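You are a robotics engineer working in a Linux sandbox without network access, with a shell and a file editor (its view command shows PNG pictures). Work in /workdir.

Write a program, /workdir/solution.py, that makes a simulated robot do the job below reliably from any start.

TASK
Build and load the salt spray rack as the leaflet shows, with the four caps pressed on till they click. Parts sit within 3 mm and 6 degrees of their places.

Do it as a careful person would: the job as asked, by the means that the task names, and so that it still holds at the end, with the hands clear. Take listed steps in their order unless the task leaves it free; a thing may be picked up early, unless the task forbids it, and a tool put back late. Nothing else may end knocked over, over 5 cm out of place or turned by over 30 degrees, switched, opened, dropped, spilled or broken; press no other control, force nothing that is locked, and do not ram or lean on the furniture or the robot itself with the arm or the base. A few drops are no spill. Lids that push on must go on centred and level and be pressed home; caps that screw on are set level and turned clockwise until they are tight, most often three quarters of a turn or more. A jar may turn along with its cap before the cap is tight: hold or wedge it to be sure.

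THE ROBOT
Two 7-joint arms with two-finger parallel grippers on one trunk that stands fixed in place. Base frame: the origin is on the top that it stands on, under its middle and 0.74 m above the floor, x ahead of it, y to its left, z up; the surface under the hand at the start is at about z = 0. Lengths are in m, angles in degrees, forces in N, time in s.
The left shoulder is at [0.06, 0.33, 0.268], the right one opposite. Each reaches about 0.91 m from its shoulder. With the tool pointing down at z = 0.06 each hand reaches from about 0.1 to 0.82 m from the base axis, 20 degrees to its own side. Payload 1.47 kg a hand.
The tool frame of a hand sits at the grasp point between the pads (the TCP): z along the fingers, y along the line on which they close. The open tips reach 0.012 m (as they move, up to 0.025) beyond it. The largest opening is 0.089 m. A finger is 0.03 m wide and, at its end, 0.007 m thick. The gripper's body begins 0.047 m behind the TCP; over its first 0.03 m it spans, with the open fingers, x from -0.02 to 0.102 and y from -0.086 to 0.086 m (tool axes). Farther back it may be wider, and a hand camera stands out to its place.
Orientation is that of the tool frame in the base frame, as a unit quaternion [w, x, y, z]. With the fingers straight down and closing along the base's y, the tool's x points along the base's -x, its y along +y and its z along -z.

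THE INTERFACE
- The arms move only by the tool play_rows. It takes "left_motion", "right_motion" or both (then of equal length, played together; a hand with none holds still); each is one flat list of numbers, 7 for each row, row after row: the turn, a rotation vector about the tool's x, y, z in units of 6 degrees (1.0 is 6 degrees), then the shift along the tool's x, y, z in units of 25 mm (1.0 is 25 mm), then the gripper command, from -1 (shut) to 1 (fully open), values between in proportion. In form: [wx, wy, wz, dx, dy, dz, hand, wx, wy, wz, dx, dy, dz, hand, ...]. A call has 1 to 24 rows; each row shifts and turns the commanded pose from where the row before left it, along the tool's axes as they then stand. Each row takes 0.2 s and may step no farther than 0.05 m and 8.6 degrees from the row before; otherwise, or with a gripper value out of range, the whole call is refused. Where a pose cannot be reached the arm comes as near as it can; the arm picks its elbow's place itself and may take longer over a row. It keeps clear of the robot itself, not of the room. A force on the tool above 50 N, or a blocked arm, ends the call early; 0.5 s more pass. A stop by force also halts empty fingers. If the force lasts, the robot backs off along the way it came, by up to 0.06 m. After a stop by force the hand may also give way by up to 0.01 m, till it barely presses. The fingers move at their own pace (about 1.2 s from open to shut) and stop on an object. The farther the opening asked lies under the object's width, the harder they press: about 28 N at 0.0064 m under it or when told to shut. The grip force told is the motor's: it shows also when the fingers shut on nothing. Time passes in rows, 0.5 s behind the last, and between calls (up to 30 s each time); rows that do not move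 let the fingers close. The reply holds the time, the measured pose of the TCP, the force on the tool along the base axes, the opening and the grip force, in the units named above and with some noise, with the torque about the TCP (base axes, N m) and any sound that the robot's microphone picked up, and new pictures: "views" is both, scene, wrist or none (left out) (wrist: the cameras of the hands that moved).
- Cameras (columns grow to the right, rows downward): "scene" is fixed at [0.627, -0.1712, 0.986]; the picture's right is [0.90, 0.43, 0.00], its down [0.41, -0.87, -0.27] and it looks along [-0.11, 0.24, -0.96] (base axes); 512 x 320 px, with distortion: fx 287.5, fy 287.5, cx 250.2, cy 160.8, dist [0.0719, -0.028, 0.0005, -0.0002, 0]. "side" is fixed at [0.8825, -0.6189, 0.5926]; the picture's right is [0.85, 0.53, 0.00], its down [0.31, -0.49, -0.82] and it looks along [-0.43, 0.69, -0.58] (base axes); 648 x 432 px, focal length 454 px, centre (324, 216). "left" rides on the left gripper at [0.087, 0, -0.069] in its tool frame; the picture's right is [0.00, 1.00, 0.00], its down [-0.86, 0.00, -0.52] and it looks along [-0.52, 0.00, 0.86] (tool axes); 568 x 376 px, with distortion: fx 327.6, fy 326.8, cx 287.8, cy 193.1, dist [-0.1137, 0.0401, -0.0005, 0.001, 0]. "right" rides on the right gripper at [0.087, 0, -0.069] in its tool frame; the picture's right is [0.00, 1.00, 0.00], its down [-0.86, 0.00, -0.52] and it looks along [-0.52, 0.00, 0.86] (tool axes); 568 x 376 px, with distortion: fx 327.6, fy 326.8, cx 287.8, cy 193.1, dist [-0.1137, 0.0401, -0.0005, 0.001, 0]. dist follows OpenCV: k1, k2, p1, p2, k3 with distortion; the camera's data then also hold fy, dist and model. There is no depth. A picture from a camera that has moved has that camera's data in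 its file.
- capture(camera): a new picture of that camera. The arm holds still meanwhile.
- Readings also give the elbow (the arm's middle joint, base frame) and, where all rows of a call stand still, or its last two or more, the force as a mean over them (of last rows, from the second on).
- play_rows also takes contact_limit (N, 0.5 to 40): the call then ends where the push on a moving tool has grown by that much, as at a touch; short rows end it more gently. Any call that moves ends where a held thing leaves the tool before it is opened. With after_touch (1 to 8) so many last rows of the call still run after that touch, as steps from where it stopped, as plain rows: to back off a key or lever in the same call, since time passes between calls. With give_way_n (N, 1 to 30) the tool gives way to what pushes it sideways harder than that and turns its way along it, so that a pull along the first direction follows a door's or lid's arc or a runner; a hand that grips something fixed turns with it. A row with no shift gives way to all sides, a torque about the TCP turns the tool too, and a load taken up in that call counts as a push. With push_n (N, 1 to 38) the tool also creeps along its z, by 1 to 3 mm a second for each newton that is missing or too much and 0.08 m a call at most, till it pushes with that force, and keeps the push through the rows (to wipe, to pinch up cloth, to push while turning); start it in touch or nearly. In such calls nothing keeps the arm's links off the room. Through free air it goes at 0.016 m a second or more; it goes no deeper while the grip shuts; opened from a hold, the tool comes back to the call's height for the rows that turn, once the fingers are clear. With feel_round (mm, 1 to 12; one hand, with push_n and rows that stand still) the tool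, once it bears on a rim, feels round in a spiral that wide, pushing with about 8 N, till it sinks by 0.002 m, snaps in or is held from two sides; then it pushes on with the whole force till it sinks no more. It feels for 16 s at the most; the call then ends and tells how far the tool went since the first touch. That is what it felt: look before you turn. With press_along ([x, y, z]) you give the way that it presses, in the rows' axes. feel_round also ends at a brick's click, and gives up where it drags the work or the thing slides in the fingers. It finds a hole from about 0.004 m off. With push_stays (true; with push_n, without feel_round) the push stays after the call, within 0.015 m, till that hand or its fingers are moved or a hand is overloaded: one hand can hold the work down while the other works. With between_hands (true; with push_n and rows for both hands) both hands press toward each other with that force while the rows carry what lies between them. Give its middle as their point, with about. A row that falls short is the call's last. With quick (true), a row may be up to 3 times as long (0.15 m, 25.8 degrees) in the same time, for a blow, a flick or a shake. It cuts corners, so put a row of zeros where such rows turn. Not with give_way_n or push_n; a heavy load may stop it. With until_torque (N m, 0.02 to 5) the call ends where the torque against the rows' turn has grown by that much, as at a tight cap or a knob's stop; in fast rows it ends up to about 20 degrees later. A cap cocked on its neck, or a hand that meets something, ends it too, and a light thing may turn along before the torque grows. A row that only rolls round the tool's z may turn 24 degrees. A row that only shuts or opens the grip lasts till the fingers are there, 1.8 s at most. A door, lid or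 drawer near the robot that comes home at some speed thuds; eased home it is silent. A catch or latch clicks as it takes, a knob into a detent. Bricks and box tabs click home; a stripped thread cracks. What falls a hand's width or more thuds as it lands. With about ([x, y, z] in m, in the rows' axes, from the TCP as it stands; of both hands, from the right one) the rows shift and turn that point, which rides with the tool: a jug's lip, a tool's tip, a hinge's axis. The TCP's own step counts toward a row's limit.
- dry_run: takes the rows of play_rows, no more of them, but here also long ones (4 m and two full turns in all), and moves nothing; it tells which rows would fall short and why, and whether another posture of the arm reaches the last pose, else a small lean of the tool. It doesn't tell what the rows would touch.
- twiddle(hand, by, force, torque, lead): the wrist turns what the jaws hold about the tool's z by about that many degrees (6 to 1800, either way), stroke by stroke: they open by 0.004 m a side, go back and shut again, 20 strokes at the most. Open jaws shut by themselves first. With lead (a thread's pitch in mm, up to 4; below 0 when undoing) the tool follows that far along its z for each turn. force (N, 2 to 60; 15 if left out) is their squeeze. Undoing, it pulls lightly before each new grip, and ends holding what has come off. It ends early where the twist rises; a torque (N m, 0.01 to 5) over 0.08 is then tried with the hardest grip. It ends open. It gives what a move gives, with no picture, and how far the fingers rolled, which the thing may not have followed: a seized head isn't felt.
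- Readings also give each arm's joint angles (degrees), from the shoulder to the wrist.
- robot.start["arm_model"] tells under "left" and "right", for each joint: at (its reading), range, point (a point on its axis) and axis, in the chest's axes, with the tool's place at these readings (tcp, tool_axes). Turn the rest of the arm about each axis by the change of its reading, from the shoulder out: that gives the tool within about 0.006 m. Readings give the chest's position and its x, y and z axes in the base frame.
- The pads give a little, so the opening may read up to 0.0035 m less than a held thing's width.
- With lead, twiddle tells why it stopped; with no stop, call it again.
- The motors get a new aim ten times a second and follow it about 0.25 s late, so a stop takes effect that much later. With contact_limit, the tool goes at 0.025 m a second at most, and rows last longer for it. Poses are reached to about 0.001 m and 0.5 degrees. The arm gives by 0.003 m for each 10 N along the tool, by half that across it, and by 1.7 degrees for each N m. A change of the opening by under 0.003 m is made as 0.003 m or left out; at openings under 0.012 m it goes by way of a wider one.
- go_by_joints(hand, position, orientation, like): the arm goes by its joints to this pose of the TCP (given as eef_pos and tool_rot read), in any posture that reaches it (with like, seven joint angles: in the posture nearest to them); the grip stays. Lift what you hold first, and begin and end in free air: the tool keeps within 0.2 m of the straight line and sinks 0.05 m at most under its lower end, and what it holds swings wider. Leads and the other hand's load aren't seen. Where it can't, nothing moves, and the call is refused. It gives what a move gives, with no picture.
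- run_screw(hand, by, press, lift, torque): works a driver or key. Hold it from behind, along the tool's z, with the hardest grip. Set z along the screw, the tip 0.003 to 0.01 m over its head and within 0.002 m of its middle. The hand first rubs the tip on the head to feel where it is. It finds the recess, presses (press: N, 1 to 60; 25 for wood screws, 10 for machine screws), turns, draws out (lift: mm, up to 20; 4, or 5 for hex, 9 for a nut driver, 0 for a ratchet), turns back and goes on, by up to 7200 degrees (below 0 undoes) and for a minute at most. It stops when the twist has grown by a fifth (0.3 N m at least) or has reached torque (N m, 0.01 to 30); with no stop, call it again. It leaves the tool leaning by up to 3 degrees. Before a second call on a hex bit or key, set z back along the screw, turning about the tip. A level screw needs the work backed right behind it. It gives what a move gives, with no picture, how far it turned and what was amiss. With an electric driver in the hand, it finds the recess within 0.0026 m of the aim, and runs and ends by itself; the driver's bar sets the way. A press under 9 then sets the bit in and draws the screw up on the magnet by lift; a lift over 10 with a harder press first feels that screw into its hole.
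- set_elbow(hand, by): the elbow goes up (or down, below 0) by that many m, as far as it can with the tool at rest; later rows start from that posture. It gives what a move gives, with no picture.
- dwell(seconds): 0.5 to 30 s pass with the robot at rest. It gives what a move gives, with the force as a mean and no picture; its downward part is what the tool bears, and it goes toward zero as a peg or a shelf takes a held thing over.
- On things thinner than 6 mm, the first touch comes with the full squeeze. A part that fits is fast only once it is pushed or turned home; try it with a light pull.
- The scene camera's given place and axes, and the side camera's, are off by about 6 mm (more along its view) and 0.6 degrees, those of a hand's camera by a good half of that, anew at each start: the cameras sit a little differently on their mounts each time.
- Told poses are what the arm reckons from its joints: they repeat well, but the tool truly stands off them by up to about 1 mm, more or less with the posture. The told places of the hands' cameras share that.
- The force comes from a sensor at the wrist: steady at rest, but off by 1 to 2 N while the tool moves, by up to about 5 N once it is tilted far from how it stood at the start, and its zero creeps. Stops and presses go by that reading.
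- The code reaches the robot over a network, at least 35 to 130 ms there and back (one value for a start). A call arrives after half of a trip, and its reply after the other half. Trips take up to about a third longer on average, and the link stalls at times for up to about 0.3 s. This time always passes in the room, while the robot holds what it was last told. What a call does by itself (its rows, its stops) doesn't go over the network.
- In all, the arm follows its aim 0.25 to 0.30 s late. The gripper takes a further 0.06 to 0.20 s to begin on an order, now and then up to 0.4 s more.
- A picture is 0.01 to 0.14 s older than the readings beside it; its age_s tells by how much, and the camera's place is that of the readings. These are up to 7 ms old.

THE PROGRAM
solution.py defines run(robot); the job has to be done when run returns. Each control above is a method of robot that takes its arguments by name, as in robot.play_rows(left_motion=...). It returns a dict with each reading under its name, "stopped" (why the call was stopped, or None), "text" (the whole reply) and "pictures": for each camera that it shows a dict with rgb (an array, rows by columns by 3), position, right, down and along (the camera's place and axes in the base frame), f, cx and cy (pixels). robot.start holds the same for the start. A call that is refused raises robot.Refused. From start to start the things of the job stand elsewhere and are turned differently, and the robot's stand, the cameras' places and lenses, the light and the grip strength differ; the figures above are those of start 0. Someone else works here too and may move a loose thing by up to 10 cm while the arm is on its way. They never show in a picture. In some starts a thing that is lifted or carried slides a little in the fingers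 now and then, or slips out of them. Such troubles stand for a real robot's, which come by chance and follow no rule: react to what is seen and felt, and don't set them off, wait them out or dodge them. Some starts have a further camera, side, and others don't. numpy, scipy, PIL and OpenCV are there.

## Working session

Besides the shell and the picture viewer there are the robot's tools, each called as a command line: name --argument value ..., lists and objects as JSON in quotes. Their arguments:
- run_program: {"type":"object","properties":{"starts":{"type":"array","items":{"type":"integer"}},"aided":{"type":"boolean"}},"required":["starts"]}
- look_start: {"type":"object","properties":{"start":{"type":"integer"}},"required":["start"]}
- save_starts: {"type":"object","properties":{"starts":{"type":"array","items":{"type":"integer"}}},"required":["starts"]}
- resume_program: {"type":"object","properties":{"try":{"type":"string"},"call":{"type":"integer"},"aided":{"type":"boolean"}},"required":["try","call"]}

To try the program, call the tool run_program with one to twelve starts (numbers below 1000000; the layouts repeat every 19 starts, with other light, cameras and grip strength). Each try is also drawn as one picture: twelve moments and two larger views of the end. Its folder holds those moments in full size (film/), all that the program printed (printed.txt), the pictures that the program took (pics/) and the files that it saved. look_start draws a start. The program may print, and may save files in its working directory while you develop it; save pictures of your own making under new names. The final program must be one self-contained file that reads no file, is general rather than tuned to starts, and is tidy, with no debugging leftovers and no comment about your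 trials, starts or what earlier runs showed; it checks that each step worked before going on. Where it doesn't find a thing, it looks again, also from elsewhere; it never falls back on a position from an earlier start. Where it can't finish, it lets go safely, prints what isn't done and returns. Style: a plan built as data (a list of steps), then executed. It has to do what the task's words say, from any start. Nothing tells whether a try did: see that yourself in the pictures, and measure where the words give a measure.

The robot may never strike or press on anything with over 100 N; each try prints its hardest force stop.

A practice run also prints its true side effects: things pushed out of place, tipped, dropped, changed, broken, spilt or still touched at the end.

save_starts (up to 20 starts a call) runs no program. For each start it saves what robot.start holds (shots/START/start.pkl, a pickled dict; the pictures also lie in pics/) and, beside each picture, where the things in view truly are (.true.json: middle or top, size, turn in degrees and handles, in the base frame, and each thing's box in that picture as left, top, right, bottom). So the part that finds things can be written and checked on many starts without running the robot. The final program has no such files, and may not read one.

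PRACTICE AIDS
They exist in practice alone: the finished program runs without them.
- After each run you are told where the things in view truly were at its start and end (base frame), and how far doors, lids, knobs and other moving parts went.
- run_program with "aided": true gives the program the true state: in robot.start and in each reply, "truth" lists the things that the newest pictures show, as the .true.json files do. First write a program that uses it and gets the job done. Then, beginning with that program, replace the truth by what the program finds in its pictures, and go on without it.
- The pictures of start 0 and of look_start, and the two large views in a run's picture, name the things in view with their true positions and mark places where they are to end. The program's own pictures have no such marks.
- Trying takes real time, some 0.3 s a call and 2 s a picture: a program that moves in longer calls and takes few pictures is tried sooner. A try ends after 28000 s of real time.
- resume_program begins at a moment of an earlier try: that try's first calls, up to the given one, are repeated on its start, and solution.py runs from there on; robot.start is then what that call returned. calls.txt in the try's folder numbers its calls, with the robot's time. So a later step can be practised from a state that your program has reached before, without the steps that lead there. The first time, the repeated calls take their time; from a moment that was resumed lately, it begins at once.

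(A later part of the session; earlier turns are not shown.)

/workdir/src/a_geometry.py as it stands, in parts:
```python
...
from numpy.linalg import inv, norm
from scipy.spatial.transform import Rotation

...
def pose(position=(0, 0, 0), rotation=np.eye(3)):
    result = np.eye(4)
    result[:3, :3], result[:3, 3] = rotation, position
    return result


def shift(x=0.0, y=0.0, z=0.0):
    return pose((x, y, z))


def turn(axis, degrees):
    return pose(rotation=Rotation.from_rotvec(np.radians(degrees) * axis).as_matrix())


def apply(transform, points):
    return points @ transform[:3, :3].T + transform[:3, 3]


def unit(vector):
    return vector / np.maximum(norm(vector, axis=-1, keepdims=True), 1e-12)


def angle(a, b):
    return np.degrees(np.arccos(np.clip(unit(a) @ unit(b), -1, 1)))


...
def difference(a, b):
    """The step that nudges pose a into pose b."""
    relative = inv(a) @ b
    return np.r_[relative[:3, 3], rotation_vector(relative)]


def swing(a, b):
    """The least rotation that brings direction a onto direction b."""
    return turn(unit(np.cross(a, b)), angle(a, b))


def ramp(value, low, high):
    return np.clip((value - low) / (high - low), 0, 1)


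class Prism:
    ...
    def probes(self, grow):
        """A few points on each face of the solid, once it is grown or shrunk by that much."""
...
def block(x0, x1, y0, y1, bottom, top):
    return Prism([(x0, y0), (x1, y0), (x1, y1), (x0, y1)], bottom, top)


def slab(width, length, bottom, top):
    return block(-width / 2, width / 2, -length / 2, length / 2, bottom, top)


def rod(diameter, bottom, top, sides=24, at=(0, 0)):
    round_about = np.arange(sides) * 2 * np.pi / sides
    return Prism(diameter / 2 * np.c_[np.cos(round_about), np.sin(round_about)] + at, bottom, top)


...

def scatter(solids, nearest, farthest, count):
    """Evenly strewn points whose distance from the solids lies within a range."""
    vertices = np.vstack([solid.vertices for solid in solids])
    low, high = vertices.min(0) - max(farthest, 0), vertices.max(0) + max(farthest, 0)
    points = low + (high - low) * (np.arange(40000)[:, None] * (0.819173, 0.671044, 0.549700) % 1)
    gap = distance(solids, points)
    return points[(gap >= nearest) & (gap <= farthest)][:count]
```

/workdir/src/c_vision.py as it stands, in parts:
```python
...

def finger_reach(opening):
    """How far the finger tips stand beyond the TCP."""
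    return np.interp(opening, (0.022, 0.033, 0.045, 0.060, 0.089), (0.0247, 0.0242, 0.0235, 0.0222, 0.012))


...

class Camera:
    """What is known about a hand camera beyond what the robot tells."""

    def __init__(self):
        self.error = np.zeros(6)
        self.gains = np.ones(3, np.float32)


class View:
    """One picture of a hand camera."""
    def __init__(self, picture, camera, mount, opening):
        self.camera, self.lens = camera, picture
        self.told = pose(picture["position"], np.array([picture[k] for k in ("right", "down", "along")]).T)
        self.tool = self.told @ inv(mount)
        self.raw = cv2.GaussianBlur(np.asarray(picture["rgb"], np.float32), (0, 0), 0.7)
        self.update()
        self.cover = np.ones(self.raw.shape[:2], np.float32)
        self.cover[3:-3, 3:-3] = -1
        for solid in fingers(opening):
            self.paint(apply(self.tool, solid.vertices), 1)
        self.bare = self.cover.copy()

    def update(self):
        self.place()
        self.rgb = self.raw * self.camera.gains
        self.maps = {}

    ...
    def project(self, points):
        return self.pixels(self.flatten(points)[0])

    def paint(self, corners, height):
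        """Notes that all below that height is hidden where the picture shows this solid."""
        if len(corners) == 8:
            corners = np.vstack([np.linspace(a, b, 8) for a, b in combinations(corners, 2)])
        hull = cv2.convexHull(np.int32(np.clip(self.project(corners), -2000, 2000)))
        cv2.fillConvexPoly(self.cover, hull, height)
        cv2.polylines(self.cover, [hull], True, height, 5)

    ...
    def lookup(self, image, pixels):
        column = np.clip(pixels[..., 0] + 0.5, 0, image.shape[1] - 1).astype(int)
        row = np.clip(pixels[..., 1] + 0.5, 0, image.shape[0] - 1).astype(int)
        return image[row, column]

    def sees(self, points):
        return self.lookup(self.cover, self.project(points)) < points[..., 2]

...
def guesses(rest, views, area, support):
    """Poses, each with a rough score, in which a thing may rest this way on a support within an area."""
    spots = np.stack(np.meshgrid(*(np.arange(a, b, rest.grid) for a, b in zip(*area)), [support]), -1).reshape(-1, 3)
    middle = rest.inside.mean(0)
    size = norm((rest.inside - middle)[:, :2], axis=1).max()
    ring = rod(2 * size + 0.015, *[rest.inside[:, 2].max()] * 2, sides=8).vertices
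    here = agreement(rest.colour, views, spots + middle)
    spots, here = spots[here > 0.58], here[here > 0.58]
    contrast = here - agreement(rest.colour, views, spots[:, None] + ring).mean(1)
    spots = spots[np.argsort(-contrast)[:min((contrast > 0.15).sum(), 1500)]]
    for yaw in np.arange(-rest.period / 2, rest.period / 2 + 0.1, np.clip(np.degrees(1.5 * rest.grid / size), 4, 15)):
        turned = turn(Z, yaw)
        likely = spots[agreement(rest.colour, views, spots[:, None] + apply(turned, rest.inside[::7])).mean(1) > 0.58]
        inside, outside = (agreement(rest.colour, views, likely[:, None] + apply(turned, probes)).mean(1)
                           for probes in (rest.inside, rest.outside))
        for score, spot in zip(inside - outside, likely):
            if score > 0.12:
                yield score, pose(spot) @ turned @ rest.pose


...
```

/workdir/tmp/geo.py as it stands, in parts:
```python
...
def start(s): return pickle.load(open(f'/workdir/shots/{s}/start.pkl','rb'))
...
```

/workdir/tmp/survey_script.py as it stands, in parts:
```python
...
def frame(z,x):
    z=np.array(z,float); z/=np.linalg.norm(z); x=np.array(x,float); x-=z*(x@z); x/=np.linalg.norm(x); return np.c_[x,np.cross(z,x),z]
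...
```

```bash
cd /workdir && python3 - <<'E'
a=open('src/a_geometry.py').read()
i=a.index('def scatter')
a=a[:i]+'''def skin(solids, spacing=0.004):
    """Points strewn evenly over the solids' surface."""
    vertices = np.vstack([solid.vertices for solid in solids])
    low, size = vertices.min(0) - 0.001, np.ptp(vertices, axis=0) + 0.002
    points = low + size * (np.arange(40000)[:, None] * (0.819173, 0.671044, 0.549700) % 1)
    on_surface = abs(distance(solids, points)) < 0.001
    area = on_surface.mean() * size.prod() / 0.002
    return points[on_surface][:int(np.clip(area / spacing ** 2, 200, 2500))]


def lattice(area, step, height):
    """Points in rows and columns between two corners."""
    return np.stack(np.meshgrid(*(np.arange(a, b, step) for a, b in zip(*area)), [height]), -1)[:, :, 0]


def around(point, reach):
    return point[:2] - reach, point[:2] + reach

'''
a=a.replace("from scipy.spatial.transform import Rotation","from scipy.spatial import cKDTree\nfrom scipy.spatial.transform import Rotation")
open('src/a_geometry.py','w').write(a)
c=open('src/c_vision.py').read()
c=c.replace("np.stack(np.meshgrid(*(np.arange(a, b, rest.grid) for a, b in zip(*area)), [support]), -1).reshape(-1, 3)","lattice(area, rest.grid, support).reshape(-1, 3)")
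i=c.index('def finger_reach'); j=c.index('class Camera')
c=c[:i]+c[j:]
c=c.replace("self.paint(apply(self.tool, solid.vertices), 1)","self.paint(apply(self.tool, solid.vertices), 1)")
c=c.rstrip('\n')+'''


def mouth_side(cap, views):
    """Above zero if the views show a cap's dark mouth at its -z end, below zero if at the other."""
    verdict = 0
    for view, side in product(views, (-1, 1)):
        middle, rim = (apply(cap.pose, rod(size, *[0.0085 * side] * 2, sides=12).vertices) for size in (0.005, 0.017))
        facing = side * cap.axis @ unit(view.pose[:3, 3] - middle[0])
        if facing > 0.25 and view.sees(middle).all():
            dark, bright = (np.median(view.lookup(view.rgb[..., 0], view.project(ring))) for ring in (middle, rim))
            verdict -= side * facing ** 2 * np.clip(0.85 - dark / bright, -0.15, 0.15)
    return verdict

'''
open('src/c_vision.py','w').write(c)
E
cat > src/b_parts.py <<'E'

# ---------------------------------------------------------------------- hand

HAND = [block(-0.022, 0.024, -0.053, 0.053, -0.085, -0.047), block(-0.040, 0.040, -0.053, 0.053, -0.160, -0.085),
        block(-0.058, 0, -0.018, 0.018, -0.122, -0.082), block(0, 0.113, -0.017, 0.017, -0.125, -0.066),
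        rod(0.100, -0.300, -0.160, sides=8)]
WIDEST = 0.0888


def finger_reach(opening):
    """How far the finger tips stand beyond the TCP."""
    return np.interp(opening, (0.022, 0.033, 0.045, 0.060, WIDEST), (0.0247, 0.0242, 0.0235, 0.0222, 0.012))


def fingers(opening):
    """Both fingers with their knuckles, as solids in the tool frame."""
    tip, inner = finger_reach(opening), opening / 2
    spans = [(0.015, inner + 0.008, tip - 0.006, tip), (0.015, inner + 0.016, tip - 0.055, tip - 0.006),
             (0.019, 0.054 + 0.8 * inner, -0.075, tip - 0.055)]
    return [block(-half, half, *sorted((side * inner, side * outer)), low, high)
            for half, outer, low, high in spans for side in (-1, 1)]


@dataclass(eq=False)
class Grasp:
    """A hold on a part: "top" can build it in, "foot" leaves the top to the other hand, "spare" only shifts it."""
    role: str
    pose: np.ndarray        # of the tool, in the part's frame
    width: float
    lean: float


def grasps(role, tips, approach, closing, width, period):
    """The holds with the finger tips at a point, for each turn of the part and each lean of the hand."""
    upright = pose(tips, np.c_[np.cross(closing, approach), closing, approach])
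    flips = (0,) if approach[2] else (0, 180)
    return [Grasp(role, turn(Z, spin) @ upright @ turn(Z, flip) @ turn(Y, lean) @ shift(z=-finger_reach(width)), width, lean)
            for spin, flip, lean in product(range(0, 360, period), flips, (0, -12, 12, -24, 24))]


# --------------------------------------------------------------------- parts

MAT_TOP = 0.010
BASE_TOP = 0.034
SUPPORTS = (0.0, MAT_TOP, 0.018, 0.028, BASE_TOP)
POST_HOLES = [(x, y) for x in (-0.045, 0.045) for y in (-0.095, 0.095)]
ON_ITS_SIDE = turn(Y, 90)
UPSIDE_DOWN = turn(X, 180)

# Mixes of red, green and blue that are higher inside an outline than outside.
ANY, LIGHT, DARK, STEELY = (0, 0, 0), (0.4, 0.3, 0.3), (-0.4, -0.3, -0.3), (0, 0, 1)
BLUE, NOT_BLUE, ORANGE, YELLOW = (-1, 0, 1), (1, 0, -1), (1, -1, 0), (0, 1, -1)


class Rest:
    """A way to lie or stand: the pose over the support, the range of its turns and what shows of it."""

    def __init__(self, where, period, colour, solids, grid=0.003):
        self.pose, self.period, self.colour, self.grid = where, period, colour, grid
        self.inside = apply(where, np.vstack([solid.probes(-0.8 * grid) for solid in solids]))
        beside = np.vstack([solid.probes(1.3 * grid) for solid in solids])
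        self.outside = apply(where, beside[distance(solids, beside) > grid / 2])


@dataclass(eq=False)
class Kind:
    """A sort of thing, in a frame at its middle whose z is up once it is built in."""
    name: str
    tint: tuple
    solids: list
    rests: list = field(default_factory=list)
    marks: list = field(default_factory=list)      # flat shapes on its top, each with its tint
    grasps: list = field(default_factory=list)
    period: int = 180                              # a turn about z after which it fits again
    depth: float = 0.0                             # how far it sinks from the first touch to its seat

    def __post_init__(self):
        self.skin = skin(self.solids)
        self.vertices = np.vstack([solid.vertices for solid in self.solids])


@dataclass(eq=False)
class Thing:
    kind: Kind
    pose: np.ndarray
    score: float = 0.0

    @property
    def position(self):
        return self.pose[:3, 3]

    @property
    def axis(self):
        return self.pose[:3, 2]

    @property
    def foot(self):
        return apply(self.pose, self.kind.vertices)[:, 2].min()

    def distance(self, points):
        return distance(self.kind.solids, apply(inv(self.pose), points))

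    def overlaps(self, other):
        return other.distance(apply(self.pose, self.kind.skin[:200] * 0.8)).min() < -0.001


def base_kind():
    solids = [slab(0.130, 0.240, -0.012, 0.012)]
    holes = [(rod(0.0125, 0.012, 0.012, at=at), DARK) for at in POST_HOLES]
    return Kind("base", ANY, solids, [Rest(shift(z=0.012), 180, "grey", solids, 0.008)], holes)


def leaflet_kind():
    rest = Rest(shift(z=0.132) @ turn(Y, -29.5), 40, "paper", [slab(0.004, 0.420, -0.150, 0)], 0.012)
    return Kind("leaflet", LIGHT, [slab(0.004, 0.420, -0.150, 0.150)], [rest])


def coupon_kind():
    """Its faces mirror what is around, so a standing one is known by its bright top edge."""
    solids, edge = [slab(0.003, 0.050, -0.035, 0.035)], slab(0.003, 0.050, 0.035, 0.035)
    rests = [Rest(shift(z=0.035), 180, "streak", [edge], 0.002),
             Rest(shift(z=0.0015) @ ON_ITS_SIDE, 180, "grey", solids, 0.004)]
    holds = grasps("top", 0.010 * Z, -Z, X, 0.003, 180) + grasps("foot", (0.001, 0, -0.012), X, Y, 0.050, 180)
    return Kind("coupon", ANY, solids, rests, [(edge, STEELY)], holds, 180, 0.014)


def post_kind():
    solids = [rod(0.012, -0.048, -0.034), rod(0.022, -0.034, 0.026), rod(0.012, 0.026, 0.048)]
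    rests = [Rest(shift(z=0.048), 0, "white", solids), Rest(shift(z=0.011) @ ON_ITS_SIDE, 360, "white", solids)]
    holds = grasps("top", 0.005 * Z, -Z, Y, 0.022, 15) + grasps("foot", (0.006, 0, -0.018), X, Y, 0.022, 15)
    return Kind("post", ANY, solids, rests, [(rod(0.012, 0.048, 0.048), LIGHT)], holds, 15, 0.014)


def rail_kind():
    solids = [slab(0.034, 0.230, -0.005, 0.005)]
    holes = [(rod(size, 0.005, 0.005, at=(0, side * y)), NOT_BLUE)
             for size, y in ((0.013, 0.095), (0.0175, 0.045)) for side in (-1, 1)]
    rests = [Rest(where, 180, "blue", solids, 0.005) for where in (shift(z=0.005), shift(z=0.017) @ ON_ITS_SIDE)]
    holds = grasps("top", -0.004 * Z, -Z, X, 0.034, 180) + grasps("foot", (0.008, 0.04, 0), X, Z, 0.010, 180)
    return Kind("rail", BLUE, solids, rests, holes, holds, 180, 0.022)


def cap_kind():
    solids = [rod(0.022, -0.0085, 0.0085)]
    rests = [Rest(shift(z=0.0085), 0, "orange", solids), Rest(shift(z=0.011) @ ON_ITS_SIDE, 180, "orange", solids)]
    holds = (grasps("top", -0.001 * Z, -Z, Y, 0.022, 15) + grasps("foot", -0.002 * Z, Z, Y, 0.022, 15)
             + grasps("foot", (0.007, 0, -0.017), X, Y, 0.022, 15) + grasps("spare", 0.007 * X, X, Z, 0.017, 90))
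    return Kind("cap", ORANGE, solids, rests, [], holds, 15, 0.012)


def bolt_kind(colour, tint):
    solids = [rod(0.016, -0.030, 0.020), rod(0.0277, 0.020, 0.030, sides=6)]
    rests = [Rest(shift(z=0.030), 60, colour, solids), Rest(shift(z=0.030) @ UPSIDE_DOWN, 60, colour, solids),
             Rest(shift(z=0.0102) @ turn(Y, 85) @ turn(Z, 30), 360, colour, solids)]
    holds = (grasps("top", 0.018 * Z, -Z, Y, 0.024, 60) + grasps("foot", -0.005 * Z, Z, Y, 0.016, 30)
             + grasps("foot", (0.005, 0, -0.007), X, Y, 0.016, 15))
    return Kind(colour + " bolt", tint, solids, rests, [], holds, 60, 0.050)


BASE, LEAFLET, COUPON, POST, RAIL, CAP = base_kind(), leaflet_kind(), coupon_kind(), post_kind(), rail_kind(), cap_kind()
BLACK_BOLT, YELLOW_BOLT = bolt_kind("black", DARK), bolt_kind("yellow", YELLOW)


# ---------------------------------------------------------------------- plan

@dataclass(frozen=True)
class Step:
    """A part and the place of its middle, measured from the middle of the base's top."""
    text: str
    kind: Kind
    place: tuple


def where_on_rack(x, y):
    return f"{'near' if x < 0 else 'far'} {'right' if y < 0 else 'left'}"


PLAN = [
    Step("coupon into the slot", COUPON, (0, 0, 0.035)),
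    *(Step(f"{where_on_rack(x, y)} post into the base", POST, (x, y, 0.034)) for x, y in POST_HOLES),
    Step("near rail onto its posts", RAIL, (-0.045, 0, 0.065)),
    Step("far rail onto its posts", RAIL, (0.045, 0, 0.065)),
    *(Step(f"{where_on_rack(x, y)} cap pressed on", CAP, (x, y, 0.0785)) for x, y in POST_HOLES),
    Step("black bolt into the near rail", BLACK_BOLT, (-0.045, -0.045, 0.050)),
    Step("yellow bolt into the near rail", YELLOW_BOLT, (-0.045, 0.045, 0.050)),
    Step("yellow bolt into the far rail", YELLOW_BOLT, (0.045, -0.045, 0.050)),
    Step("black bolt into the far rail", BLACK_BOLT, (0.045, 0.045, 0.050)),
]

E
cat > src/d_arm.py <<'E'

# ---------------------------------------------------------------------- arms

UPPER_ARM, FOREARM, WRIST_OFFSET, TOOL_LENGTH = 0.2977, 0.3512, 0.076, 0.247
POINTING_DOWN = turn(X, 180)
SLANT = 25      # between the fingers and the line of sight to what is looked at


class Trouble(Exception):
    """Something went wrong that another look and another try may mend."""


class Dropped(Trouble):
    pass


class Arm:
    """One arm with its hand and camera. The robot's rows are steps on from the pose in `at`."""

    def __init__(self, robot, name, readings):
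        self.robot, self.name, self.readings = robot, name, readings
        self.shoulder = np.add(readings["chest position"], readings["arm_model"][name]["point"][0])
        self.side = np.sign(self.shoulder[1])
        self.at, self.asked = self.measured, WIDEST
        self.camera = Camera()
        self.mount = inv(self.at) @ camera_pose(readings["pictures"][name])
        self.home = pose((0.42, 0.50 * self.side, 0.36)) @ turn(Z, 20 * self.side) @ POINTING_DOWN
        self.held = self.grasp = None      # the held thing has its pose in the tool frame

    def read(self, what):
        return np.array(self.readings[f"{self.name}_{what}"])

    @property
    def measured(self):
        return pose(self.read("eef_pos"), Rotation.from_quat(np.roll(self.read("tool_rot"), -1)).as_matrix())

    @property
    def opening(self):
        return float(self.read("opening"))

    @property
    def load(self):
        """The held thing, where it is now."""
        return Thing(self.held.kind, self.measured @ self.held.pose)

    def outward(self, position, pointing=-Z):
        """The level direction from the shoulder to the wrist."""
        return unit((position - TOOL_LENGTH * pointing - self.shoulder) * (1, 1, 0))

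    def untwisted(self, position, pointing):
        """The tool pose for which the last joint stands at about the middle of its range."""
        x, y, _ = self.outward(position, pointing)
        return pose(position) @ swing(-Z, pointing) @ turn(Z, np.degrees(np.arctan2(y, x))) @ POINTING_DOWN

    def twist(self, tool):
        return np.degrees(difference(self.untwisted(tool[:3, 3], tool[:3, 2]), tool)[5])

    def joints(self, tool):
        """Shoulder, elbow and wrist with the elbow up, and how far short of its full stretch the arm is."""
        pointing, outward = tool[:3, 2], self.outward(tool[:3, 3], tool[:3, 2])
        flange = tool[:3, 3] - TOOL_LENGTH * pointing
        along = unit(flange - self.shoulder) - 0.3 * Z
        wrist = flange - WRIST_OFFSET * unit(along - pointing * (along @ pointing))
        span = norm(wrist - self.shoulder)
        bend = np.arccos(np.clip((UPPER_ARM ** 2 + span ** 2 - FOREARM ** 2) / (2 * UPPER_ARM * span), -1, 1))
        rise = np.arcsin((wrist - self.shoulder)[2] / span) + bend
        elbow = self.shoulder + UPPER_ARM * (np.cos(rise) * outward + np.sin(rise) * Z)
        return self.shoulder, elbow, wrist, UPPER_ARM + FOREARM - span

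    def reaches(self, tool):
        return 0.012 < self.joints(tool)[3] < 0.5 and abs(self.twist(tool)) < 145

    def strain(self, tool):
        """How awkward a pose is, from 0 to about 1."""
        return ramp(self.joints(tool)[3], 0.06, 0.01) * 0.5 + ramp(abs(self.twist(tool)), 60, 145) * 0.5

    def path(self, start, goal, stride=0.04):
        """Poses from one to another, with the last joint turning the way that stays within its range."""
        twists = self.twist(start), self.twist(goal)
        turning = angle(start[:3, 2], goal[:3, 2]) + abs(twists[1] - twists[0])
        turning += angle(*(self.outward(end[:3, 3], end[:3, 2]) for end in (start, goal)))
        count = int(max(norm(goal[:3, 3] - start[:3, 3]) / stride, turning / 7)) + 1
        poses = []
        for share in np.arange(1, count) / count:
            blend = start + share * (goal - start)
            poses.append(self.untwisted(blend[:3, 3], unit(blend[:3, 2])) @ turn(Z, np.interp(share, (0, 1), twists)))
        return poses + [goal]

    def viewpoint(self, target, heading, away, lean=0, slant=SLANT):
        """The tool pose that has the camera look at a spot, toward a heading and from that far away."""
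        tool = turn(np.cross(self.outward(target), Z), lean) @ turn(Z, heading + 180) @ POINTING_DOWN
        return pose(target - apply(tool, self.mount[:3, 3] + away * apply(turn(Y, -slant), Z))) @ tool

    def rows(self, poses):
        steps = [difference(a, b) for a, b in zip([self.at] + poses, poses)]
        grip = np.clip(2 * self.asked / WIDEST - 1, -1, 1)
        return {f"{self.name}_motion": [float(number) for step in steps
                                        for number in (*np.degrees(step[3:]) / 6, *step[:3] / 0.025, grip)]}

    def can_follow(self, poses):
        stride = len(poses) // 24 + 1
        return "fall short" not in self.robot.dry_run(**self.rows(poses[::-stride][::-1]))["text"]

    def play(self, poses, **options):
        """Moves through the poses. Tells whether it got to the end without being stopped."""
        for first in range(0, len(poses), 24):
            batch = poses[first:first + 24]
            reply = self.robot.play_rows(**self.rows(batch), views="none", **options)
            self.readings.update(reply)
            self.heard = str(reply.get("heard"))
            self.at = self.measured if reply["stopped"] else batch[-1]
            if self.held and ("left the tool" in str(reply["stopped"]) or self.opening < self.grasp.width * 0.4):
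                raise Dropped(f"the {self.held.kind.name} left the fingers")
            if reply["stopped"]:
                return False
        return True

    def move(self, goal, stride=0.04, **options):
        return self.play(self.path(self.at, goal, stride), **options)

    def hone(self, goal):
        """Moves to a pose, then takes out what the readings still show it to be off by."""
        self.move(goal, 0.015)
        for _ in range(3):
            error = difference(self.measured, goal)
            if norm(error[:2]) < 0.00035 and abs(error[2]) < 0.001 and norm(error[3:]) < 0.004:
                break
            self.at = self.measured
            self.move(goal)

    def open(self, opening=WIDEST):
        self.held = None
        if opening != self.asked:
            self.asked = opening
            self.play([self.at])

    def shut(self):
        self.asked = 0
        self.play([self.at])
        self.play([self.at])

    def raise_elbow(self):
        if self.read("elbow")[2] < self.joints(self.at)[1][2] - 0.04:
            self.readings.update(self.robot.set_elbow(hand=self.name, by=0.25))

    def look(self):
        return View(self.robot.capture(camera=self.name)["pictures"][self.name], self.camera, self.mount, self.opening)

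E
python3 - <<'E'
c=open('/workdir/src/c_vision.py').read()
c=c.replace('''pose(picture["position"], np.array([picture[k] for k in ("right", "down", "along")]).T)''','camera_pose(picture)')
c=c.replace('''class Camera:''','''def camera_pose(picture):
    return pose(picture["position"], np.array([picture[axis] for axis in ("right", "down", "along")]).T)


class Camera:''')
open('/workdir/src/c_vision.py','w').write(c)
E
python3 -c "
import sys; sys.path.insert(0,'tmp')
from geo import *
S=start(0); print([k for k in S])"
```

```text
['stopped', 'text', 't', 'left_eef_pos', 'left_tool_rot', 'left_ft_force', 'left_torque', 'left_opening', 'left_grasp_force', 'left_joint angles', 'left_elbow', 'right_eef_pos', 'right_tool_rot', 'right_ft_force', 'right_torque', 'right_opening', 'right_grasp_force', 'right_joint angles', 'right_elbow', 'chest position', 'chest axes', 'pictures', 'arm_model']
```

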